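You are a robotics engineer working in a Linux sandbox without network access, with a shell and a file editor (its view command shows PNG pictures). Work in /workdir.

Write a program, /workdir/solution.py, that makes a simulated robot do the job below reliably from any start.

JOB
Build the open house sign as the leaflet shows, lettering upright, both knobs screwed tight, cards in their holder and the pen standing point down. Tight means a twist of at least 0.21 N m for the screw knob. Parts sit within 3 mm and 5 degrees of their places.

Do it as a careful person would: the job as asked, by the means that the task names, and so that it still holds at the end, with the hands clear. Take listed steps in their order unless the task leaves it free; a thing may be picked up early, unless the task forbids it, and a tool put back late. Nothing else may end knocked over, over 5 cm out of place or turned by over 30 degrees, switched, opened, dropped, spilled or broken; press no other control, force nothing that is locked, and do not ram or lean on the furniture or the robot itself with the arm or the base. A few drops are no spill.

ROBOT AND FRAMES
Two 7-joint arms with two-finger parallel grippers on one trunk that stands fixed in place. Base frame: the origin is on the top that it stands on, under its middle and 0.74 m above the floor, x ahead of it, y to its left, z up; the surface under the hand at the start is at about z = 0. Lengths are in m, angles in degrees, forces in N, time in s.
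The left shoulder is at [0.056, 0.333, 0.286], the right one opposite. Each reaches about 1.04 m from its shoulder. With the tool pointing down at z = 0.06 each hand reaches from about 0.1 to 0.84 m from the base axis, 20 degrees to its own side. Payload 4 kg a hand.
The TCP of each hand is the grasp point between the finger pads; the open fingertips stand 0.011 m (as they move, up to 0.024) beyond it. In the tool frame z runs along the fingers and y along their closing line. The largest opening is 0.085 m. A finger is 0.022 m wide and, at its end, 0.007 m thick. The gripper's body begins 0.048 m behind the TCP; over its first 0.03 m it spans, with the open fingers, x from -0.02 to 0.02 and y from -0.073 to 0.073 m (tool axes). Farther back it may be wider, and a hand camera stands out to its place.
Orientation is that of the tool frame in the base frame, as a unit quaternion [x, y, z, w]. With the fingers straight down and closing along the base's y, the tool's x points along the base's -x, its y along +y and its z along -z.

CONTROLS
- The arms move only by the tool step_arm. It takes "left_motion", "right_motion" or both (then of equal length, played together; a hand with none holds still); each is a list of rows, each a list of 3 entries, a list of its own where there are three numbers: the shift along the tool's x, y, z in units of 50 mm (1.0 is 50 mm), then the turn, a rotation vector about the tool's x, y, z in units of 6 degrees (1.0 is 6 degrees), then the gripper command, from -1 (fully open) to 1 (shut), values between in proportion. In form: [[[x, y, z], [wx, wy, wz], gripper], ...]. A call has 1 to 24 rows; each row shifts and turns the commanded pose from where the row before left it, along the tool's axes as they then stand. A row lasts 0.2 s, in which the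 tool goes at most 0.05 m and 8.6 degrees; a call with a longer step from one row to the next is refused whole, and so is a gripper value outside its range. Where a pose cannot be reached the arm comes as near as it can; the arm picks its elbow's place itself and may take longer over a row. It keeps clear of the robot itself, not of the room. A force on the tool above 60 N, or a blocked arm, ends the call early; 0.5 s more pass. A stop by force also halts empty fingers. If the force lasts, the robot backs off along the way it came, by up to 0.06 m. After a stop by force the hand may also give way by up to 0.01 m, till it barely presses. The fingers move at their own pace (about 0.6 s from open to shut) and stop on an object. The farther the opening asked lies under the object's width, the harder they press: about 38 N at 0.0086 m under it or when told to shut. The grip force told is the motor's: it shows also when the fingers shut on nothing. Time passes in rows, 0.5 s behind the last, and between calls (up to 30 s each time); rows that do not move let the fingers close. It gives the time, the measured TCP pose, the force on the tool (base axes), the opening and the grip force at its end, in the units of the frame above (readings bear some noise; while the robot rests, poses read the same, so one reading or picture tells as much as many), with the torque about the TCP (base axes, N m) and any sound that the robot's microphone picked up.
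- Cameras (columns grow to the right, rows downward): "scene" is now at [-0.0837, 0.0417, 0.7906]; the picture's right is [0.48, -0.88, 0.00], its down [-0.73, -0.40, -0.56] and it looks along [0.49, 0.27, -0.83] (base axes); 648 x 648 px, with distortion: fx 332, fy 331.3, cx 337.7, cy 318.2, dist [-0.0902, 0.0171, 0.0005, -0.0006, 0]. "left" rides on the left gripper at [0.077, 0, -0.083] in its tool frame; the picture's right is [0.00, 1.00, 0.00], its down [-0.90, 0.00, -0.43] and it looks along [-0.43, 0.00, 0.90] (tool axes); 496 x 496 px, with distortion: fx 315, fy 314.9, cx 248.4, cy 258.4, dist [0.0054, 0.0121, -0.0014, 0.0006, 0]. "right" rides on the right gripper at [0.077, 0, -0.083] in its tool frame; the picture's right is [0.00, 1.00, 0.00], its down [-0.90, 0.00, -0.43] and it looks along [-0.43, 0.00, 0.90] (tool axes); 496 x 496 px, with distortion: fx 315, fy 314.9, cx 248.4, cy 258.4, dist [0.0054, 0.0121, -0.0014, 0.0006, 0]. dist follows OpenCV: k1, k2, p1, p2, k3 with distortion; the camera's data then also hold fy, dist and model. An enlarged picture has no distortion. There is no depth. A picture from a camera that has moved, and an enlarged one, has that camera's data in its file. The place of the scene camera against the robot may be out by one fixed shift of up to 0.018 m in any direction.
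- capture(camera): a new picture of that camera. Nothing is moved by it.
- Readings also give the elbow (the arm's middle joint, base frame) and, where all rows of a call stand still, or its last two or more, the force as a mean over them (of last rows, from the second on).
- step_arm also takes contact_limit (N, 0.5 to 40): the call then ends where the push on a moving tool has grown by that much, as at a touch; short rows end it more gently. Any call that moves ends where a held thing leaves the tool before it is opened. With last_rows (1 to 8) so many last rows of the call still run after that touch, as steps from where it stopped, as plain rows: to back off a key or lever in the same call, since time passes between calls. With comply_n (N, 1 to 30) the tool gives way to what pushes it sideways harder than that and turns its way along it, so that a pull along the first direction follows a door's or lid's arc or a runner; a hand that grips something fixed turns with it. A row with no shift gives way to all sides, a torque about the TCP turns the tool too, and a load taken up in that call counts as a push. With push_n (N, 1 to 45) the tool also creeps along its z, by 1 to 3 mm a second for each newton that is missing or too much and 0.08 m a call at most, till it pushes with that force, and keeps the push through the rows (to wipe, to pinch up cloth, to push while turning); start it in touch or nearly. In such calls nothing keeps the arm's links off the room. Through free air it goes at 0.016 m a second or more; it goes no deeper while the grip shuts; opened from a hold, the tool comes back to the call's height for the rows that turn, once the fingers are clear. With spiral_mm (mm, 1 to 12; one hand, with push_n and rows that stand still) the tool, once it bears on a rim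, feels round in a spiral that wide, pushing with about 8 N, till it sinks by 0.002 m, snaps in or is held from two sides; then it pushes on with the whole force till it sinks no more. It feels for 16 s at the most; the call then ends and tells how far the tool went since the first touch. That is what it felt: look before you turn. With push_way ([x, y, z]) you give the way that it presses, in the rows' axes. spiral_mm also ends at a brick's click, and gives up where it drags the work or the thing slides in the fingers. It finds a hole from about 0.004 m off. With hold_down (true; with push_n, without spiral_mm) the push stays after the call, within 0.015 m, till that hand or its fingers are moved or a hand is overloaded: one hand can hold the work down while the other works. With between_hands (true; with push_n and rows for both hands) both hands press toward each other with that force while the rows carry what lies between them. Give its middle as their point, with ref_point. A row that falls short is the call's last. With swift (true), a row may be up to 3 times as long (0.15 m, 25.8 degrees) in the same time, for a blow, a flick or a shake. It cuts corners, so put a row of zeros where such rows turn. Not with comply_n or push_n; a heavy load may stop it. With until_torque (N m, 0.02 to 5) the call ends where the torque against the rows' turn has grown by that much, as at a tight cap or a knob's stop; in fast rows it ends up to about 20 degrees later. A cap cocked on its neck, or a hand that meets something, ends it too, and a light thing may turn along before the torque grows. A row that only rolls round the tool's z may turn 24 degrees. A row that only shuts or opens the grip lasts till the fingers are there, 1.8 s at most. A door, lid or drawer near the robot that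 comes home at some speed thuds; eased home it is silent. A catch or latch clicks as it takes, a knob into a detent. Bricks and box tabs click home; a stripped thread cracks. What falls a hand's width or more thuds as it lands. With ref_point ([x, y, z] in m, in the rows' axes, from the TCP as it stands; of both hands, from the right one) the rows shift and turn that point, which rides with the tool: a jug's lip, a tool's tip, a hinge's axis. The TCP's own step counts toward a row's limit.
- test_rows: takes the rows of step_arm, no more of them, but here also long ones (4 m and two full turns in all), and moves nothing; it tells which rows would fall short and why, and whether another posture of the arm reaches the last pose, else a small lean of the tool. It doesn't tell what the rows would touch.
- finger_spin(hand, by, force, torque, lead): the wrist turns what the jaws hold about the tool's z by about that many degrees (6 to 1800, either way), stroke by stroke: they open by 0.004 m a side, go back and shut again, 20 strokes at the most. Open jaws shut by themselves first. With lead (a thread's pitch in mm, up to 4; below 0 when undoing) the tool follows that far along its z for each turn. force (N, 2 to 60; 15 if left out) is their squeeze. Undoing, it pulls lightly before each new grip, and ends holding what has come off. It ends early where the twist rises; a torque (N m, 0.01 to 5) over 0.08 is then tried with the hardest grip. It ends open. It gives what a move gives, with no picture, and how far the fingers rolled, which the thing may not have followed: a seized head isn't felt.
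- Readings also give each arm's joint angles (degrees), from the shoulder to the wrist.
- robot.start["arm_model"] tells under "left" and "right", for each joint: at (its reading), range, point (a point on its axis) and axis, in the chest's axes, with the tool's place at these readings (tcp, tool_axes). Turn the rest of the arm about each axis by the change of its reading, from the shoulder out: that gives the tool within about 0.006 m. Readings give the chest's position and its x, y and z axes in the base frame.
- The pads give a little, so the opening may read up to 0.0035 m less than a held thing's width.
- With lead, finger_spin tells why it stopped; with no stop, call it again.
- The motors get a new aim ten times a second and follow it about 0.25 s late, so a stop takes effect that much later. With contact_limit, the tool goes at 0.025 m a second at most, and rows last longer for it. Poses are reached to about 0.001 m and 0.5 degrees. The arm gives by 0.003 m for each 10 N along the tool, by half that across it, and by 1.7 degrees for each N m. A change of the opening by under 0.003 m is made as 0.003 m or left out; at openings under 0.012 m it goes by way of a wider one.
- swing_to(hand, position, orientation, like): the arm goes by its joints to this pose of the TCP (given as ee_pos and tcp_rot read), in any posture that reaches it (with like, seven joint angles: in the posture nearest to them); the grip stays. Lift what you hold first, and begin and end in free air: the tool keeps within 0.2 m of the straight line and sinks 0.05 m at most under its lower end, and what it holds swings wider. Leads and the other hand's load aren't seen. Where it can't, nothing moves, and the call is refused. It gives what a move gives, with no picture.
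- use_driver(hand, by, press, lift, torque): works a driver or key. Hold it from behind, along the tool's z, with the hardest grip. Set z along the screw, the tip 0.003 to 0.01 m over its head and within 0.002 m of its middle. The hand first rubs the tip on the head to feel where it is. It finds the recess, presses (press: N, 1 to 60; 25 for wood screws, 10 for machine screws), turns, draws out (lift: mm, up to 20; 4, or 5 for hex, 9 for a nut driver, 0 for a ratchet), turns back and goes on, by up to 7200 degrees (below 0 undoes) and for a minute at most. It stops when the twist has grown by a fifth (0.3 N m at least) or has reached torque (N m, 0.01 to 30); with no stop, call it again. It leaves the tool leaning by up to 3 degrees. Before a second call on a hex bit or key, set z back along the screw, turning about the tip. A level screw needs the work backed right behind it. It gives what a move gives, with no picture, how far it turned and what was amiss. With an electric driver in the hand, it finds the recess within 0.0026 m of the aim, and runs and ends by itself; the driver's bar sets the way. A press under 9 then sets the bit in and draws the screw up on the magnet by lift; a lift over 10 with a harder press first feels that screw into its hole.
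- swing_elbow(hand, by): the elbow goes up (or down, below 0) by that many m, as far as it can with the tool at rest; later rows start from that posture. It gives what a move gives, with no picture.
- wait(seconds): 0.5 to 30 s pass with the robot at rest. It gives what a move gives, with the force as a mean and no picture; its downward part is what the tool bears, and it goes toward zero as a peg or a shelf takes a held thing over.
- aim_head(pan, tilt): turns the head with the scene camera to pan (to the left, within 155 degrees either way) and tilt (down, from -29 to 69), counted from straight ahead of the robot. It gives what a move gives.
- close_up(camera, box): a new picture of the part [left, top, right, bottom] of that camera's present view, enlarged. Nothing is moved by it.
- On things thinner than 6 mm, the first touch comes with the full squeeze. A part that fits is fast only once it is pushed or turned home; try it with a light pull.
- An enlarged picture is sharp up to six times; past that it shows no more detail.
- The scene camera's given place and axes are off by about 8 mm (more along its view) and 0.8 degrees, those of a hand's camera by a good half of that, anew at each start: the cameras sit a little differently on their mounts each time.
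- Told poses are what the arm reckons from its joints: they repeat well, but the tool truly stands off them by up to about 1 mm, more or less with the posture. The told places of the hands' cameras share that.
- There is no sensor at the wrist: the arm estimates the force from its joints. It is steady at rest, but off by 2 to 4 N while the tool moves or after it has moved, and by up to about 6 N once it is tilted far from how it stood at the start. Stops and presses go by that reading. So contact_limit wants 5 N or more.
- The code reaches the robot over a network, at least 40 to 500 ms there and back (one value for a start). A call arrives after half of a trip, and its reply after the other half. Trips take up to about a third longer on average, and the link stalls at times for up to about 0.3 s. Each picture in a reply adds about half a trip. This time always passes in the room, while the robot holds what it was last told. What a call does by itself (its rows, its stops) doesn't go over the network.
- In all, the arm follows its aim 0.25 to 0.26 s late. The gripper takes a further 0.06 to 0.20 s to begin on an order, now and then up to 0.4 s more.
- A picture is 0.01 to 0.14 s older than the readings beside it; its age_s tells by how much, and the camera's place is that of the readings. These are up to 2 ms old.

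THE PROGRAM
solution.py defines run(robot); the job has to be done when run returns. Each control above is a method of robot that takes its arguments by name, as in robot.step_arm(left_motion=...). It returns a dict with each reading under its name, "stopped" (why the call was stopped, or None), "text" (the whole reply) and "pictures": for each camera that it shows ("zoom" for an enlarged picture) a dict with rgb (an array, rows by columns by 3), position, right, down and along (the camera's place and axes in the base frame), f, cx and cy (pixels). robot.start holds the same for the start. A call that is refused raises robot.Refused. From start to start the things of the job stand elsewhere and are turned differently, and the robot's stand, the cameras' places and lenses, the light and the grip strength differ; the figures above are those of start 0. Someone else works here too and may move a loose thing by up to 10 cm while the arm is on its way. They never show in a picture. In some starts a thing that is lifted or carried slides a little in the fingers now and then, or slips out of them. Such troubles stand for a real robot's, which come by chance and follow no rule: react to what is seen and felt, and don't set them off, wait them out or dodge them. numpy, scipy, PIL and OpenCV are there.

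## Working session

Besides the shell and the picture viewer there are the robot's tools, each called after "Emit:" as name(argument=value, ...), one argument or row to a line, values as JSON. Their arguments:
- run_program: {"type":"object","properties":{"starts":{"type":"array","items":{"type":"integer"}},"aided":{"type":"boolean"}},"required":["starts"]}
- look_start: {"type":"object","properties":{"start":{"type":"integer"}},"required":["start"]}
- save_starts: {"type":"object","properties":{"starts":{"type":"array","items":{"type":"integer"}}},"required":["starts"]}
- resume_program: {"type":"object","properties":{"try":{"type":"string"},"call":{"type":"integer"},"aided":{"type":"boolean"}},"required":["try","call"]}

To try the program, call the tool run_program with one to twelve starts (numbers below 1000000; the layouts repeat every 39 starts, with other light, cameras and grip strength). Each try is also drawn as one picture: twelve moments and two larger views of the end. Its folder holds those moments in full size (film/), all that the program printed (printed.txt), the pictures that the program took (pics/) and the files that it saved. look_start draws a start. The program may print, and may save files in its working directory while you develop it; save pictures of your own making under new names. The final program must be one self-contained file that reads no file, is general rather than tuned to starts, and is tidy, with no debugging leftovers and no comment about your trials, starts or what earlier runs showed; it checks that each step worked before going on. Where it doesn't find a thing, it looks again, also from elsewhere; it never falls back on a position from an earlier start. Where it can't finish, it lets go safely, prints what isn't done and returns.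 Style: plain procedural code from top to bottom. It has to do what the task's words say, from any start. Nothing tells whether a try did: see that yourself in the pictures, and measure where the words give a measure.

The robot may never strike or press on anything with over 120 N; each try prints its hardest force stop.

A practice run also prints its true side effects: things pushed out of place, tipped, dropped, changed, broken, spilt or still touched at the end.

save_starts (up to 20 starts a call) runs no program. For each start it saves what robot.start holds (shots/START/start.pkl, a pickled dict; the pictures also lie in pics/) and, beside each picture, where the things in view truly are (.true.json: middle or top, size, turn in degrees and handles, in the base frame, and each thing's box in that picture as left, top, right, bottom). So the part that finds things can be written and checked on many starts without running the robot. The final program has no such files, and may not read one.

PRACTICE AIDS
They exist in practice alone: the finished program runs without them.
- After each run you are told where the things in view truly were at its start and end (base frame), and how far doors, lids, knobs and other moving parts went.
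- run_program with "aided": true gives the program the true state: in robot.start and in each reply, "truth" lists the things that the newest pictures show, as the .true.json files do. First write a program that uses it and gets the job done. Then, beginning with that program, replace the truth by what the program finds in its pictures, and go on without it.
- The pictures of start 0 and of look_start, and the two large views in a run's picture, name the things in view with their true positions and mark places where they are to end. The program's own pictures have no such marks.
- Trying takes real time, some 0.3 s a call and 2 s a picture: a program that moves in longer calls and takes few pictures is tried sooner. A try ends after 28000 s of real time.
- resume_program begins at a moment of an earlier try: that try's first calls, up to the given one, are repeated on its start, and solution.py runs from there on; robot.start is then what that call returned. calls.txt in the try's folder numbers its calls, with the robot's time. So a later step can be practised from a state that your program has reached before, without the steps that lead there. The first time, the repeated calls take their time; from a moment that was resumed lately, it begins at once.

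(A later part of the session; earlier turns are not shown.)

```bash
cd /workdir && cat drops.txt && ls && wc -l solution.py && tail -40 dev.py
```

```text
{295:{'seat':['blue strip','rail']},297:{'seat':['first post','cards']},299:{'seat':['first knob','pen']},309:{'seat':['green strip','holder']},300:{'seat':['red panel','second knob']}}NOTES.md
a.png
a1.png
a2.png
a3.png
b.png
bs.py
bs.sh
bs2.py
bs3.py
bs4.py
build.sh
c.png
cal.py
cal2.py
cal3.py
cal4.py
col.pkl
col1.py
col2.py
col3.py
d.png
d1.py
d2.py
dd.sh
dev.py
dev_guard.py
devreach.py
devsurvey.py
drops.txt
drops_027.txt
dry.py
e1.py
e2.py
ed.py
endm.py
ev.py
fall.py
final_031.py
hs.py
hs2.py
ink.py
ink2.py
jb.py
jb.txt
kb.py
kb2.py
kb3.py
kt.py
lg
lint.py
lq
m1.py
m2.py
m3.py
m4.py
m5.py
m6.py
mont.py
nip.py
o26.py
off.py
pics
pp.py
pt.py
resume.txt
runs
sh.py
shots
sj.py
sl2.py
slips.py
sm.py
solution.py
src
src_021
src_023
src_024
src_026
src_027
src_028
src_031
src_033
src_034
start0
sv.py
t1.py
t10.py
t11.py
t12.py
t13.py
t2.py
t20.py
t21.py
t22.py
t23.py
t24.py
t3.py
t30.py
t4.py
t5.py
t6.py
t7.py
t8.py
t9.py
tab.py
tr.py
v1.py
vb.py
vs.py
why.py
why2.py
2324 solution.py
hook('groove_match',lambda r,*a:DEV.setdefault('gm',[]).append(r))
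for _n in ('take','put','move','route','locate','inspect'): hook(_n)
_run=run
_build=build
def build():
    if not DROPS: return _build()
    failed=False
    for name in ORDER:
        if things[name]['done'] or failed and name not in('holder','cards','pen') or name=='cards' and not things['holder']['done']: continue
        try: bring(name,goals_for,in_place); things[name]['done']=True
        except Trouble as e:
            say('STOPPED',name,e); failed=True
            if hand['load']: give_up(); follow([lifted(hand['aim'],0.3)],contact_limit=20)
def resume(robot):
    import glob
    d,call=open('/workdir/resume.txt').read().split(); d=glob.glob('/workdir/runs/'+d+'*')[0]
    r=[r for r in pickle.load(open(d+'/rec.pkl','rb'))[0] if r['call']==int(call) and r['what'] in('bring','plan')][0]
    first=pickle.load(open(d+'/first.pkl','rb')); pickle.dump(first,open('first.pkl','wb'))
    kit=make_kit(); things.update({n:dict({'tight':False,'lost':False,'homes':[],'pushes':0}|t,kind=kit[n],doubts=0.0,grasp=[],done=n in ORDER[:ORDER.index(r['name'])] and t['moved']) for n,t in r['things'].items()})
    clutter[:]=r['clutter']; lenses.update(r['lenses']); hand.update({'way out':[]}|r['hand'],robot=robot,readings=robot.start)
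    for n in things: note_rack(n); things[n]['goals']=[]; things[n]['homes']=[dict(h,go=shifted) for h in things[n]['homes']]
    robot.start=dict(robot.start,pictures=first); DEV['calls']=int(call)
    try: build()
    except Trouble as e: say('STOPPED',e)
    follow([raised(hand['aim'], 0.38)], contact_limit=20)
def run(robot):
    try:
        if robot.start['t']>0: resume(Spy(robot))
        else: pickle.dump(robot.start['pictures'],open('first.pkl','wb')); _run(Spy(robot))
    except Exception: traceback.print_exc(file=OUT); OUT.flush(); raise
    finally:
        T={}
        for cam in ('left','scene'):
            for t in robot.capture(camera=cam).get('truth',[]): T[t['name'],tuple(t['centre'])]=t
        pickle.dump(list(T.values()),open('end.pkl','wb'))
        pickle.dump((plain(REC),VIEWS),open('rec.pkl','wb')); say('END cpu %.0f pics %d'%(time.process_time(),DEV['pics']))
_print=print
def print(*a,**k):
    if k: _print(*a,**k)
    else: say('PRINT',*a)
```

Emit:
run_program(
  aided=true,
  starts=[259,284,286,295,297,299,300,309,296,298,301,302],
)

```text
start 259: the program ran to its end; ended at 1781 s after 1003 calls; force stops 0; side effects: none; picture: runs/034_start259/film.png
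truly, at the start (base frame, m): grooved post middle [0.405, 0.69, 0.101], turned -90.0 degrees; grooved post middle [0.405, 0.6, 0.101], turned 90.0 degrees; green sign strip middle [0.275, 0.645, 0.023], turned -90.0 degrees; red sign panel middle [0.34, 0.645, 0.051], turned -90.0 degrees; blue sign strip middle [0.21, 0.645, 0.023], turned -90.0 degrees; cap rail middle [0.38, 0.39, 0.025], turned -90.0 degrees; card holder middle [0.189, 0.142, 0.022], turned -54.0 degrees; business card pack middle [0.299, 0.02, 0.032], turned 63.0 degrees; guest pen middle [0.375, 0.155, 0.072], turned -90.0 degrees; screw knob middle [0.219, 0.236, 0.023], turned 109.0 degrees; screw knob middle [0.316, 0.17, 0.023], turned -108.0 degrees; sign leaflet middle [0.564, 0.262, 0.133], turned -88.0 degrees; studio microphone middle [0.4, -0.188, 0.069], turned -90.0 degrees; white lead middle [0.312, -0.203, 0.003]
truly, at the end (base frame, m): grooved post middle [0.28, 0.488, 0.109], turned -90.0 degrees; grooved post middle [0.28, 0.292, 0.109], turned 89.0 degrees; green sign strip middle [0.28, 0.389, 0.049], turned -90.0 degrees; red sign panel middle [0.28, 0.389, 0.107], turned -90.0 degrees; blue sign strip middle [0.21, 0.645, 0.023], turned -90.0 degrees; cap rail middle [0.38, 0.39, 0.025], turned -90.0 degrees; card holder middle [0.189, 0.142, 0.022], turned -54.0 degrees; business card pack middle [0.299, 0.018, 0.032], turned 61.0 degrees; guest pen middle [0.375, 0.155, 0.072], turned -90.0 degrees; screw knob middle [0.406, 0.067, 0.027], turned -99.0 degrees; screw knob middle [0.355, -0.011, 0.019], turned 129.0 degrees; wiring chart middle [0.629, -0.5, 0.188], turned -90.0 degrees; sign base middle [0.245, 0.39, 0.021], turned -90.0 degrees; sign parts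 board middle [0.305, 0.39, 0.017], turned -90.0 degrees; sign leaflet middle [0.567, 0.266, 0.133], turned -88.0 degrees

start 284: the program ran to its end; ended at 1463 s after 656 calls; force stops 0; side effects: none; picture: runs/034_start284/film.png
truly, at the start (base frame, m): grooved post middle [0.455, 0.69, 0.101], turned -90.0 degrees; grooved post middle [0.455, 0.6, 0.101], turned 90.0 degrees; green sign strip middle [0.325, 0.645, 0.023], turned -90.0 degrees; red sign panel middle [0.39, 0.645, 0.051], turned -90.0 degrees; blue sign strip middle [0.26, 0.645, 0.023], turned -90.0 degrees; cap rail middle [0.43, 0.39, 0.025], turned -90.0 degrees; card holder middle [0.209, -0.008, 0.014], turned 171.0 degrees; business card pack middle [0.378, 0.164, 0.034], turned 94.0 degrees; guest pen middle [0.425, 0.155, 0.072], turned -90.0 degrees; screw knob middle [0.154, 0.274, 0.015], turned 41.0 degrees; screw knob middle [0.474, 0.303, 0.023], turned 171.0 degrees; studio microphone middle [0.45, -0.188, 0.069], turned -90.0 degrees; sign parts board middle [0.355, 0.39, 0.017], turned -90.0 degrees; sign base middle [0.295, 0.39, 0.021], turned -90.0 degrees; white lead middle [0.362, -0.203, 0.003]; blue lead middle [0.296, -0.203, 0.003]
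truly, at the end (base frame, m): grooved post middle [0.33, 0.488, 0.109], turned -93.0 degrees; grooved post middle [0.33, 0.292, 0.109], turned 88.0 degrees; green sign strip middle [0.329, 0.39, 0.049], turned -90.0 degrees; red sign panel middle [0.33, 0.39, 0.107], turned -90.0 degrees; blue sign strip middle [0.33, 0.39, 0.165], turned -90.0 degrees; cap rail middle [0.329, 0.391, 0.187], turned -90.0 degrees; card holder middle [0.264, 0.431, 0.041], turned -90.0 degrees; business card pack middle [0.265, 0.431, 0.057], turned -90.0 degrees; guest pen middle [0.264, 0.315, 0.08], turned -113.0 degrees; screw knob middle [0.33, 0.292, 0.21], turned 143.0 degrees; screw knob middle [0.33, 0.488, 0.21], turned 83.0 degrees; wiring chart middle [0.679, -0.5, 0.188], turned -90.0 degrees; sign base middle [0.295, 0.39, 0.021], turned -90.0 degrees; sign parts board middle [0.355, 0.39, 0.017], turned -90.0 degrees; desk camera middle [0.45, -0.313, 0.051], turned -90.0 degrees

start 286: the program ran to its end; ended at 973 s after 514 calls; force stops 0; side effects: none; picture: runs/034_start286/film.png
truly, at the start (base frame, m): grooved post middle [0.455, 0.64, 0.101], turned -90.0 degrees; grooved post middle [0.455, 0.55, 0.101], turned 90.0 degrees; green sign strip middle [0.325, 0.595, 0.023], turned -90.0 degrees; red sign panel middle [0.39, 0.595, 0.051], turned -90.0 degrees; blue sign strip middle [0.26, 0.595, 0.023], turned -90.0 degrees; cap rail middle [0.43, 0.34, 0.025], turned -90.0 degrees; card holder middle [0.222, 0.007, 0.022], turned -37.0 degrees; business card pack middle [0.472, 0.023, 0.034], turned 83.0 degrees; guest pen middle [0.425, 0.105, 0.072], turned -90.0 degrees; screw knob middle [0.302, 0.112, 0.023],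 turned 27.0 degrees; screw knob middle [0.48, 0.242, 0.023], turned -158.0 degrees; sign leaflet middle [0.649, 0.372, 0.133], turned -94.0 degrees; studio microphone middle [0.45, -0.238, 0.069], turned -90.0 degrees; sign parts board middle [0.355, 0.34, 0.017], turned -90.0 degrees; sign base middle [0.295, 0.34, 0.021], turned -90.0 degrees; white lead middle [0.362, -0.253, 0.003]
truly, at the end (base frame, m): grooved post middle [0.33, 0.438, 0.109], turned -90.0 degrees; grooved post middle [0.33, 0.242, 0.109], turned 90.0 degrees; green sign strip middle [0.33, 0.34, 0.049], turned -90.0 degrees; red sign panel middle [0.33, 0.34, 0.107], turned -90.0 degrees; blue sign strip middle [0.301, 0.713, 0.01], turned -98.0 degrees; cap rail middle [0.43, 0.34, 0.025], turned -90.0 degrees; card holder middle [0.222, 0.007, 0.022], turned -37.0 degrees; business card pack middle [0.472, 0.023, 0.034], turned 83.0 degrees; guest pen middle [0.425, 0.105, 0.072], turned -90.0 degrees; screw knob middle [0.397, 0.025, 0.027], turned -158.0 degrees; screw knob middle [0.456, 0.181, 0.027], turned 84.0 degrees; wiring chart middle [0.678, -0.55, 0.188], turned -90.0 degrees; desk camera middle [0.45, -0.363, 0.051], turned -90.0 degrees

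start 295: the program ran to its end; ended at 1468 s after 516 calls; force stops 0; side effects: none; picture: runs/034_start295/film.png
truly, at the start (base frame, m): grooved post middle [0.405, 0.69, 0.101], turned -90.0 degrees; grooved post middle [0.405, 0.6, 0.101], turned 90.0 degrees; green sign strip middle [0.275, 0.645, 0.023], turned -90.0 degrees; red sign panel middle [0.34, 0.645, 0.051], turned -90.0 degrees; blue sign strip middle [0.21, 0.645, 0.023], turned -90.0 degrees; cap rail middle [0.38, 0.39, 0.025], turned -90.0 degrees; card holder middle [0.215, 0.025, 0.021], turned -119.0 degrees; business card pack middle [0.358, 0.105, 0.034], turned -161.0 degrees; guest pen middle [0.375, 0.155, 0.072], turned -90.0 degrees; screw knob middle [0.238, 0.195, 0.023], turned 176.0 degrees; screw knob middle [0.427, 0.271, 0.023], turned 174.0 degrees; sign leaflet middle [0.561, 0.466, 0.133], turned -90.0 degrees; studio microphone middle [0.4, -0.188, 0.069], turned -90.0 degrees; sign parts board middle [0.305, 0.39, 0.017], turned -90.0 degrees; sign base middle [0.245, 0.39, 0.021], turned -90.0 degrees; white lead middle [0.312, -0.203, 0.003]
truly, at the end (base frame, m): grooved post middle [0.28, 0.488, 0.109], turned -93.0 degrees; grooved post middle [0.28, 0.292, 0.109], turned 87.0 degrees; green sign strip middle [0.28, 0.389, 0.049], turned -90.0 degrees; red sign panel middle [0.28, 0.39, 0.107], turned -90.0 degrees; blue sign strip middle [0.28, 0.389, 0.165], turned -90.0 degrees; cap rail middle [0.28, 0.391, 0.187], turned -90.0 degrees; card holder middle [0.215, 0.429, 0.041], turned -90.0 degrees; business card pack middle [0.214, 0.429, 0.057], turned -90.0 degrees; guest pen middle [0.215, 0.315, 0.08], turned -113.0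 degrees; screw knob middle [0.28, 0.292, 0.21], turned -142.0 degrees; screw knob middle [0.28, 0.488, 0.21], turned 38.0 degrees; wiring chart middle [0.629, -0.5, 0.188], turned -90.0 degrees; sign base middle [0.245, 0.39, 0.021], turned -90.0 degrees; sign parts board middle [0.305, 0.39, 0.017], turned -90.0 degrees; desk camera middle [0.4, -0.313, 0.051], turned -90.0 degrees

start 297: the program ran to its end; ended at 1674 s after 772 calls; force stops 0; side effects: none; picture: runs/034_start297/film.png
truly, at the start (base frame, m): grooved post middle [0.455, 0.64, 0.101], turned -90.0 degrees; grooved post middle [0.455, 0.55, 0.101], turned 90.0 degrees; green sign strip middle [0.325, 0.595, 0.023], turned -90.0 degrees; red sign panel middle [0.39, 0.595, 0.051], turned -90.0 degrees; blue sign strip middle [0.26, 0.595, 0.023], turned -90.0 degrees; cap rail middle [0.43, 0.34, 0.025], turned -90.0 degrees; card holder middle [0.146, 0.023, 0.014], turned -73.0 degrees; business card pack middle [0.473, 0.053, 0.034], turned 108.0 degrees; guest pen middle [0.425, 0.105, 0.072], turned -90.0 degrees; screw knob middle [0.184, 0.225, 0.015], turned -86.0 degrees; screw knob middle [0.377, 0.172, 0.023], turned 102.0 degrees; sign leaflet middle [0.627, 0.394, 0.133], turned -86.0 degrees; sign parts board middle [0.355, 0.34, 0.017], turned -90.0 degrees; sign base middle [0.295, 0.34, 0.021], turned -90.0 degrees; studio microphone middle [0.45, -0.238, 0.069], turned -90.0 degrees; white lead middle [0.362, -0.253, 0.003]
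truly, at the end (base frame, m): grooved post middle [0.33, 0.438, 0.109], turned -93.0 degrees; grooved post middle [0.33, 0.242, 0.109], turned 87.0 degrees; green sign strip middle [0.33, 0.34, 0.049], turned -90.0 degrees; red sign panel middle [0.33, 0.339, 0.107], turned -90.0 degrees; blue sign strip middle [0.33, 0.339, 0.165], turned -90.0 degrees; cap rail middle [0.33, 0.34, 0.187], turned -90.0 degrees; card holder middle [0.265, 0.38, 0.041], turned 90.0 degrees; business card pack middle [0.264, 0.38, 0.057], turned 90.0 degrees; guest pen middle [0.264, 0.264, 0.08], turned -141.0 degrees; screw knob middle [0.33, 0.437, 0.21], turned 30.0 degrees; screw knob middle [0.33, 0.242, 0.21], turned -149.0 degrees; wiring chart middle [0.678, -0.55, 0.188], turned -90.0 degrees; sign base middle [0.295, 0.34, 0.021], turned -90.0 degrees; sign parts board middle [0.355, 0.34, 0.017], turned -90.0 degrees; desk camera middle [0.45, -0.363, 0.051], turned -90.0 degrees

start 299: the program ran to its end; ended at 1465 s after 641 calls; force stops 0; side effects: none; picture: runs/034_start299/film.png
truly, at the start (base frame, m): grooved post middle [0.405, 0.69, 0.101], turned -90.0 degrees; grooved post middle [0.405, 0.6, 0.101], turned 90.0 degrees; green sign strip middle [0.275, 0.645, 0.023], turned -90.0 degrees; red sign panel middle [0.34, 0.645, 0.051], turned -90.0 degrees; cap rail middle [0.38, 0.39, 0.025], turned -90.0 degrees; card holder middle [0.23, 0.061, 0.022], turned -25.0 degrees; business card pack middle [0.4, 0.091, 0.034], turned 160.0 degrees; guest pen middle [0.375, 0.155, 0.072], turned -90.0 degrees; screw knob middle [0.133, 0.205, 0.015], turned -31.0 degrees; screw knob middle [0.427, 0.247, 0.023], turned 144.0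 degrees; studio microphone middle [0.4, -0.188, 0.069], turned -90.0 degrees; sign parts board middle [0.305, 0.39, 0.017], turned -90.0 degrees; sign leaflet middle [0.595, 0.351, 0.133], turned -93.0 degrees; white lead middle [0.312, -0.203, 0.003]; sign base middle [0.245, 0.39, 0.021], turned -90.0 degrees; blue lead middle [0.246, -0.203, 0.003]
truly, at the end (base frame, m): grooved post middle [0.28, 0.488, 0.109], turned -93.0 degrees; grooved post middle [0.28, 0.292, 0.109], turned 87.0 degrees; green sign strip middle [0.28, 0.39, 0.049], turned -90.0 degrees; red sign panel middle [0.28, 0.39, 0.107], turned -90.0 degrees; blue sign strip middle [0.28, 0.39, 0.165], turned -90.0 degrees; cap rail middle [0.28, 0.389, 0.187], turned -90.0 degrees; card holder middle [0.214, 0.43, 0.041], turned 90.0 degrees; business card pack middle [0.214, 0.43, 0.057], turned -90.0 degrees; guest pen middle [0.215, 0.314, 0.08], turned -95.0 degrees; screw knob middle [0.28, 0.292, 0.21], turned -117.0 degrees; screw knob middle [0.28, 0.488, 0.21], turned -131.0 degrees; wiring chart middle [0.629, -0.5, 0.188], turned -90.0 degrees; sign base middle [0.245, 0.39, 0.021], turned -90.0 degrees; sign parts board middle [0.305, 0.39, 0.017], turned -90.0 degrees

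start 300: the program ran to its end; ended at 1372 s after 667 calls; force stops 0; side effects: none; picture: runs/034_start300/film.png
truly, at the start (base frame, m): grooved post middle [0.405, 0.69, 0.101], turned -90.0 degrees; grooved post middle [0.405, 0.6, 0.101], turned 90.0 degrees; green sign strip middle [0.275, 0.645, 0.023], turned -90.0 degrees; red sign panel middle [0.34, 0.645, 0.051], turned -90.0 degrees; blue sign strip middle [0.21, 0.645, 0.023], turned -90.0 degrees; cap rail middle [0.38, 0.39, 0.025], turned -90.0 degrees; card holder middle [0.042, 0.144, 0.014], turned 54.0 degrees; business card pack middle [0.323, 0.046, 0.034], turned 68.0 degrees; guest pen middle [0.375, 0.155, 0.072], turned -90.0 degrees; screw knob middle [0.128, 0.224, 0.015], turned -158.0 degrees; screw knob middle [0.459, 0.373, 0.016], turned -48.0 degrees; studio microphone middle [0.4, -0.188, 0.069], turned -90.0 degrees; white lead middle [0.312, -0.203, 0.003]; blue lead middle [0.246, -0.203, 0.003]
truly, at the end (base frame, m): grooved post middle [0.28, 0.488, 0.109], turned -90.0 degrees; grooved post middle [0.28, 0.292, 0.109], turned 87.0 degrees; green sign strip middle [0.28, 0.39, 0.049], turned -90.0 degrees; red sign panel middle [0.28, 0.391, 0.107], turned -90.0 degrees; blue sign strip middle [0.28, 0.391, 0.165], turned -90.0 degrees; cap rail middle [0.279, 0.39, 0.187], turned -90.0 degrees; card holder middle [0.042, 0.144, 0.014], turned 54.0 degrees; business card pack middle [0.323, 0.046, 0.034], turned 68.0 degrees; guest pen middle [0.375, 0.155, 0.072], turned -90.0 degrees; screw knob middle [0.078, 0.392, 0.015], turned 50.0 degrees; screw knob middle [0.28, 0.292, 0.21], turned -73.0 degrees; wiring chart middle [0.629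, -0.5, 0.188], turned -90.0 degrees; sign leaflet middle [0.589, 0.447, 0.133], turned -92.0 degrees

start 309: the program ran to its end; ended at 1732 s after 745 calls; force stops 0; side effects: none; picture: runs/034_start309/film.png
truly, at the start (base frame, m): grooved post middle [0.455, 0.74, 0.101], turned -90.0 degrees; grooved post middle [0.455, 0.65, 0.101], turned 90.0 degrees; green sign strip middle [0.325, 0.695, 0.023], turned -90.0 degrees; red sign panel middle [0.39, 0.695, 0.051], turned -90.0 degrees; blue sign strip middle [0.26, 0.695, 0.023], turned -90.0 degrees; cap rail middle [0.43, 0.44, 0.025], turned -90.0 degrees; card holder middle [0.11, 0.172, 0.014], turned -60.0 degrees; business card pack middle [0.364, 0.085, 0.034], turned 77.0 degrees; guest pen middle [0.425, 0.205, 0.072], turned -90.0 degrees; screw knob middle [0.206, 0.263, 0.017], turned -155.0 degrees; screw knob middle [0.54, 0.32, 0.015], turned 6.0 degrees; studio microphone middle [0.45, -0.138, 0.069], turned -90.0 degrees; white lead middle [0.362, -0.153, 0.003]; blue lead middle [0.296, -0.153, 0.003]; red lead middle [0.23, -0.153, 0.003]; sign base middle [0.295, 0.44, 0.021], turned -90.0 degrees
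truly, at the end (base frame, m): grooved post middle [0.33, 0.538, 0.109], turned -93.0 degrees; grooved post middle [0.33, 0.342, 0.109], turned 87.0 degrees; green sign strip middle [0.33, 0.441, 0.049], turned -90.0 degrees; red sign panel middle [0.33, 0.44, 0.107], turned -90.0 degrees; blue sign strip middle [0.33, 0.439, 0.165], turned -90.0 degrees; cap rail middle [0.329, 0.439, 0.187], turned -90.0 degrees; card holder middle [0.264, 0.481, 0.041], turned 90.0 degrees; business card pack middle [0.264, 0.482, 0.057], turned -91.0 degrees; guest pen middle [0.264, 0.365, 0.08], turned -83.0 degrees; screw knob middle [0.33, 0.342, 0.21], turned 30.0 degrees; screw knob middle [0.33, 0.538, 0.21], turned -164.0 degrees; wiring chart middle [0.679, -0.45, 0.188], turned -90.0 degrees; sign base middle [0.295, 0.44, 0.021], turned -90.0 degrees; sign parts board middle [0.355, 0.44, 0.017], turned -90.0 degrees

start 296: the program ran to its end; ended at 1531 s after 566 calls; force stops 0; side effects: none; picture: runs/034_start296/film.png
truly, at the start (base frame, m): grooved post middle [0.455, 0.64, 0.101], turned -90.0 degrees; grooved post middle [0.455, 0.55, 0.101], turned 90.0 degrees; green sign strip middle [0.325, 0.595, 0.023], turned -90.0 degrees; red sign panel middle [0.39, 0.595, 0.051], turned -90.0 degrees; blue sign strip middle [0.26, 0.595, 0.023], turned -90.0 degrees; cap rail middle [0.43, 0.34, 0.025], turned -90.0 degrees; card holder middle [0.191, -0.047, 0.014], turned 114.0 degrees; business card pack middle [0.426, 0.001, 0.034], turned 77.0 degrees; guest pen middle [0.425, 0.105, 0.072], turned -90.0 degrees; screw knob middle [0.18, 0.216, 0.015], turned 106.0 degrees; screw knob middle [0.475, 0.174, 0.023],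 turned -170.0 degrees; sign leaflet middle [0.645, 0.362, 0.133], turned -82.0 degrees; sign parts board middle [0.355, 0.34, 0.017], turned -90.0 degrees; sign base middle [0.295, 0.34, 0.021], turned -90.0 degrees; studio microphone middle [0.45, -0.238, 0.069], turned -90.0 degrees
truly, at the end (base frame, m): grooved post middle [0.33, 0.438, 0.109], turned -94.0 degrees; grooved post middle [0.33, 0.242, 0.109], turned 87.0 degrees; green sign strip middle [0.33, 0.34, 0.049], turned -90.0 degrees; red sign panel middle [0.33, 0.34, 0.107], turned -90.0 degrees; blue sign strip middle [0.33, 0.341, 0.165], turned -90.0 degrees; cap rail middle [0.331, 0.34, 0.187], turned -90.0 degrees; card holder middle [0.265, 0.381, 0.041], turned -90.0 degrees; business card pack middle [0.265, 0.381, 0.057], turned -90.0 degrees; guest pen middle [0.266, 0.266, 0.08], turned -49.0 degrees; screw knob middle [0.33, 0.438, 0.21], turned 141.0 degrees; screw knob middle [0.33, 0.243, 0.21], turned 55.0 degrees; wiring chart middle [0.678, -0.55, 0.188], turned -90.0 degrees; sign base middle [0.295, 0.34, 0.021], turned -90.0 degrees; sign parts board middle [0.355, 0.34, 0.017], turned -90.0 degrees

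start 298: the program ran to its end; ended at 1420 s after 692 calls; force stops 0; side effects: none; picture: runs/034_start298/film.png
truly, at the start (base frame, m): grooved post middle [0.405, 0.69, 0.101], turned -90.0 degrees; grooved post middle [0.405, 0.6, 0.101], turned 90.0 degrees; green sign strip middle [0.275, 0.645, 0.023], turned -90.0 degrees; red sign panel middle [0.34, 0.645, 0.051], turned -90.0 degrees; blue sign strip middle [0.21, 0.645, 0.023], turned -90.0 degrees; cap rail middle [0.38, 0.39, 0.025], turned -90.0 degrees; card holder middle [0.189, 0.142, 0.022], turned -54.0 degrees; business card pack middle [0.299, 0.02, 0.032], turned 63.0 degrees; guest pen middle [0.375, 0.155, 0.072], turned -90.0 degrees; screw knob middle [0.219, 0.236, 0.023], turned 109.0 degrees; screw knob middle [0.316, 0.17, 0.023], turned -108.0 degrees; studio microphone middle [0.4, -0.188, 0.069], turned -90.0 degrees; sign leaflet middle [0.564, 0.262, 0.133], turned -88.0 degrees; white lead middle [0.312, -0.203, 0.003]; blue lead middle [0.246, -0.203, 0.003]; sign parts board middle [0.305, 0.39, 0.017], turned -90.0 degrees
truly, at the end (base frame, m): grooved post middle [0.28, 0.488, 0.109], turned -93.0 degrees; grooved post middle [0.28, 0.292, 0.109], turned 87.0 degrees; green sign strip middle [0.28, 0.39, 0.049], turned -90.0 degrees; red sign panel middle [0.28, 0.39, 0.107], turned -90.0 degrees; blue sign strip middle [0.28, 0.389, 0.165], turned -90.0 degrees; cap rail middle [0.28, 0.391, 0.187], turned -90.0 degrees; card holder middle [0.214, 0.431, 0.041], turned 90.0 degrees; business card pack middle [0.215, 0.43, 0.057], turned 90.0 degrees; guest pen middle [0.216, 0.314, 0.08], turned -116.0 degrees; screw knob middle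 [0.28, 0.292, 0.21], turned -68.0 degrees; screw knob middle [0.28, 0.488, 0.21], turned 154.0 degrees; wiring chart middle [0.629, -0.5, 0.188], turned -90.0 degrees; sign base middle [0.245, 0.39, 0.021], turned -90.0 degrees; sign parts board middle [0.305, 0.39, 0.017], turned -90.0 degrees

start 301: the program ran to its end; ended at 1358 s after 581 calls; force stops 0; side effects: none; picture: runs/034_start301/film.png
truly, at the start (base frame, m): grooved post middle [0.405, 0.64, 0.101], turned -90.0 degrees; grooved post middle [0.405, 0.55, 0.101], turned 90.0 degrees; green sign strip middle [0.275, 0.595, 0.023], turned -90.0 degrees; red sign panel middle [0.34, 0.595, 0.051], turned -90.0 degrees; cap rail middle [0.38, 0.34, 0.025], turned -90.0 degrees; card holder middle [0.034, 0.11, 0.014], turned 21.0 degrees; business card pack middle [0.433, 0.08, 0.034], turned -105.0 degrees; guest pen middle [0.375, 0.105, 0.072], turned -90.0 degrees; screw knob middle [0.235, 0.134, 0.023], turned -177.0 degrees; screw knob middle [0.498, 0.205, 0.015], turned 14.0 degrees; sign parts board middle [0.305, 0.34, 0.017], turned -90.0 degrees; sign leaflet middle [0.607, 0.256, 0.133], turned -91.0 degrees; sign base middle [0.245, 0.34, 0.021], turned -90.0 degrees; studio microphone middle [0.4, -0.238, 0.069], turned -90.0 degrees; white lead middle [0.312, -0.253, 0.003]; blue lead middle [0.246, -0.253, 0.003]
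truly, at the end (base frame, m): grooved post middle [0.28, 0.438, 0.109], turned -93.0 degrees; grooved post middle [0.28, 0.242, 0.109], turned 87.0 degrees; green sign strip middle [0.28, 0.34, 0.049], turned -90.0 degrees; red sign panel middle [0.28, 0.34, 0.107], turned -90.0 degrees; blue sign strip middle [0.28, 0.34, 0.165], turned -90.0 degrees; cap rail middle [0.28, 0.341, 0.187], turned -89.0 degrees; card holder middle [0.214, 0.38, 0.041], turned 90.0 degrees; business card pack middle [0.215, 0.381, 0.057], turned -90.0 degrees; guest pen middle [0.214, 0.265, 0.08], turned -108.0 degrees; screw knob middle [0.28, 0.438, 0.21], turned -172.0 degrees; screw knob middle [0.28, 0.243, 0.21], turned 174.0 degrees; wiring chart middle [0.628, -0.55, 0.188], turned -90.0 degrees; sign base middle [0.245, 0.34, 0.021], turned -90.0 degrees; sign parts board middle [0.305, 0.34, 0.017], turned -90.0 degrees; desk camera middle [0.4, -0.363, 0.051], turned -90.0 degrees

start 302: the program ran to its end; ended at 1253 s after 538 calls; force stops 0; side effects: none; picture: runs/034_start302/film.png
truly, at the start (base frame, m): grooved post middle [0.455, 0.64, 0.101], turned -90.0 degrees; grooved post middle [0.455, 0.55, 0.101], turned 90.0 degrees; green sign strip middle [0.325, 0.595, 0.023], turned -90.0 degrees; red sign panel middle [0.39, 0.595, 0.051], turned -90.0 degrees; blue sign strip middle [0.26, 0.595, 0.023], turned -90.0 degrees; cap rail middle [0.43, 0.34, 0.025], turned -90.0 degrees; card holder middle [0.239, 0.041, 0.022], turned -108.0 degrees; business card pack middle [0.413, 0.022, 0.034], turned 58.0 degrees; guest pen middle [0.425, 0.105, 0.072], turned -90.0 degrees; screw knob middle [0.174, 0.262, 0.015],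 turned 29.0 degrees; screw knob middle [0.511, 0.162, 0.016], turned 23.0 degrees; sign parts board middle [0.355, 0.34, 0.017], turned -90.0 degrees; sign base middle [0.295, 0.34, 0.021], turned -90.0 degrees; sign leaflet middle [0.658, 0.227, 0.133], turned -94.0 degrees; studio microphone middle [0.45, -0.238, 0.069], turned -90.0 degrees
truly, at the end (base frame, m): grooved post middle [0.33, 0.438, 0.109], turned -90.0 degrees; grooved post middle [0.33, 0.242, 0.109], turned 90.0 degrees; green sign strip middle [0.331, 0.339, 0.049], turned -90.0 degrees; red sign panel middle [0.331, 0.34, 0.107], turned -90.0 degrees; blue sign strip middle [0.225, 0.675, 0.011], turned -84.0 degrees; cap rail middle [0.43, 0.34, 0.025], turned -90.0 degrees; card holder middle [0.239, 0.041, 0.022], turned -108.0 degrees; business card pack middle [0.413, 0.022, 0.034], turned 58.0 degrees; guest pen middle [0.425, 0.105, 0.072], turned -90.0 degrees; screw knob middle [0.266, -0.071, 0.019], turned -149.0 degrees; screw knob middle [0.457, 0.179, 0.027], turned 21.0 degrees; wiring chart middle [0.678, -0.55, 0.188], turned -90.0 degrees; desk camera middle [0.45, -0.363, 0.051], turned -90.0 degrees
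```

```bash
cd /workdir && for s in 259 286 300 302; do echo "== $s"; cat runs/034_start$s/printed.txt | head -30; grep -n "PRINT\|TEST DROP\|Trouble\|TROUBLE" runs/034_start$s/log.txt | head -40; done; cat lq
```

```text
== 259
1034:1000 1775.1 TROUBLE in bring : the red panel is not in its place
1035:1000 1775.1 PRINT Stopped: the red panel is not in its place. Not in place: red panel, blue strip, rail, first knob, second knob, holder, cards, pen.
== 286
100:102 227.6 TROUBLE in move : the arm fell short of its aim
101:103 228.7 PRINT the arm fell short of its aim; trying again
102:104 229.7 TROUBLE in move : the arm fell short of its aim
103:105 230.9 PRINT the arm fell short of its aim; trying again
260:324 562.0 TROUBLE in move : the arm was stopped: stopped in row 3 (left hand): the held thing left the tool; the commanded pose is now the measured one
261:326 563.9 PRINT the arm was stopped: stopped in row 3 (left hand): the held thing left the tool; the commanded pose is now the measured one; trying again
276:335 573.6 TROUBLE in plan_move : there is no way to grip the blue strip
289:350 630.1 TROUBLE in plan_move : there is no way to grip the blue strip
305:370 676.9 TROUBLE in take : the blue strip is not rightly between the fingers
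306:372 680.3 PRINT the blue strip is not rightly between the fingers; trying again
322:389 715.3 TROUBLE in take : the blue strip is not rightly between the fingers
323:391 718.7 PRINT the blue strip is not rightly between the fingers; trying again
340:409 754.7 TROUBLE in take : the blue strip is not rightly between the fingers
341:411 757.9 PRINT the blue strip is not rightly between the fingers; trying again
342:412 758.8 TROUBLE in move : the arm fell short of its aim
343:413 759.9 PRINT the arm fell short of its aim; trying again
363:430 797.1 TROUBLE in take : the blue strip is not rightly between the fingers
364:432 800.6 PRINT the blue strip is not rightly between the fingers; trying again
381:450 838.5 TROUBLE in take : the blue strip is not rightly between the fingers
382:452 841.9 PRINT the blue strip is not rightly between the fingers; trying again
399:470 877.4 TROUBLE in take : the blue strip is not rightly between the fingers
400:472 880.8 PRINT the blue strip is not rightly between the fingers; trying again
416:489 915.6 TROUBLE in take : the blue strip is not rightly between the fingers
417:491 919.0 PRINT the blue strip is not rightly between the fingers; trying again
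434:509 956.7 TROUBLE in take : the blue strip is not rightly between the fingers
435:511 960.0 PRINT the blue strip is not rightly between the fingers; trying again
436:511 960.0 TROUBLE in bring : the blue strip is not in its place
437:511 960.0 PRINT Stopped: the blue strip is not in its place. Not in place: blue strip, rail, first knob, second knob, holder, cards, pen.
== 300
331:464 854.0    TEST DROP over seat red panel [0.2816, 0.3916, 0.3381] 0.0
332:465 859.4 TROUBLE in lower_into : the red panel has slipped out of the fingers
333:467 861.6 PRINT the red panel has slipped out of the fingers; trying again
435:605 1267.4    TEST DROP over seat second knob [0.2779, 0.4846, 0.2945] 0.0
436:606 1273.1 TROUBLE in lower_into : the second knob has slipped out of the fingers
437:608 1275.3 PRINT the second knob has slipped out of the fingers; trying again
449:643 1345.0 TROUBLE in locate : there is no place to look from
450:644 1347.4 PRINT there is no place to look from; trying again
451:645 1348.4 TROUBLE in locate : there is no place to look from
452:646 1349.7 PRINT there is no place to look from; trying again
453:647 1350.7 TROUBLE in locate : there is no place to look from
454:648 1352.1 PRINT there is no place to look from; trying again
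455:649 1353.1 TROUBLE in locate : there is no place to look from
456:650 1354.3 PRINT there is no place to look from; trying again
457:651 1355.3 TROUBLE in locate : there is no place to look from
458:652 1356.7 PRINT there is no place to look from; trying again
459:653 1357.7 TROUBLE in locate : there is no place to look from
460:654 1359.0 PRINT there is no place to look from; trying again
461:655 1360.0 TROUBLE in locate : there is no place to look from
462:656 1361.3 PRINT there is no place to look from; trying again
463:657 1362.3 TROUBLE in locate : there is no place to look from
464:658 1363.6 PRINT there is no place to look from; trying again
465:659 1364.6 TROUBLE in locate : there is no place to look from
466:660 1365.9 PRINT there is no place to look from; trying again
467:661 1366.8 TROUBLE in locate : there is no place to look from
468:662 1368.2 PRINT there is no place to look from; trying again
469:663 1369.2 TROUBLE in locate : there is no place to look from
470:664 1370.5 PRINT there is no place to look from; trying again
471:664 1370.5 TROUBLE in bring : the second knob is not in its place
472:664 1370.5 PRINT Stopped: the second knob is not in its place. Not in place: second knob, holder, cards, pen.
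== 302
271:339 710.1 TROUBLE in move : the arm was stopped: stopped in row 3 (left hand): the held thing left the tool; the commanded pose is now the measured one
272:341 712.9 PRINT the arm was stopped: stopped in row 3 (left hand): the held thing left the tool; the commanded pose is now the measured one; trying again
286:349 723.3 TROUBLE in plan_move : there is no way to grip the blue strip
297:361 764.2 TROUBLE in plan_move : there is no way to grip the blue strip
313:381 826.6 TROUBLE in take : the blue strip is not rightly between the fingers
314:383 830.8 PRINT the blue strip is not rightly between the fingers; trying again
334:400 874.6 TROUBLE in take : the blue strip is not rightly between the fingers
335:402 878.8 PRINT the blue strip is not rightly between the fingers; trying again
355:419 922.7 TROUBLE in take : the blue strip is not rightly between the fingers
356:421 927.0 PRINT the blue strip is not rightly between the fingers; trying again
376:438 970.3 TROUBLE in take : the blue strip is not rightly between the fingers
377:440 974.6 PRINT the blue strip is not rightly between the fingers; trying again
397:457 1018.5 TROUBLE in take : the blue strip is not rightly between the fingers
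398:459 1022.7 PRINT the blue strip is not rightly between the fingers; trying again
418:476 1068.7 TROUBLE in take : the blue strip is not rightly between the fingers
419:478 1073.0 PRINT the blue strip is not rightly between the fingers; trying again
439:495 1120.0 TROUBLE in take : the blue strip is not rightly between the fingers
440:497 1124.3 PRINT the blue strip is not rightly between the fingers; trying again
466:514 1177.3 TROUBLE in take : the blue strip is not rightly between the fingers
467:516 1181.5 PRINT the blue strip is not rightly between the fingers; trying again
493:533 1234.1 TROUBLE in take : the blue strip is not rightly between the fingers
494:535 1238.3 PRINT the blue strip is not rightly between the fingers; trying again
495:535 1238.3 TROUBLE in bring : the blue strip is not in its place
496:535 1238.3 PRINT Stopped: the blue strip is not in its place. Not in place: blue strip, rail, first knob, second knob, holder, cards, pen.
#!/bin/sh
# lq RUN from to : log without swings, last fit of each call only
awk -v a=$2 -v b=$3 '$1>=a && $1<=b' /workdir/runs/$1/log.txt | grep -v "swing\|stop: step_arm contact" | awk '/ fit /{if(p!="" && k!=$1)print p; p=$0; k=$1; next} {if(p!=""){print p; p=""}; print}' | cut -c1-190
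```

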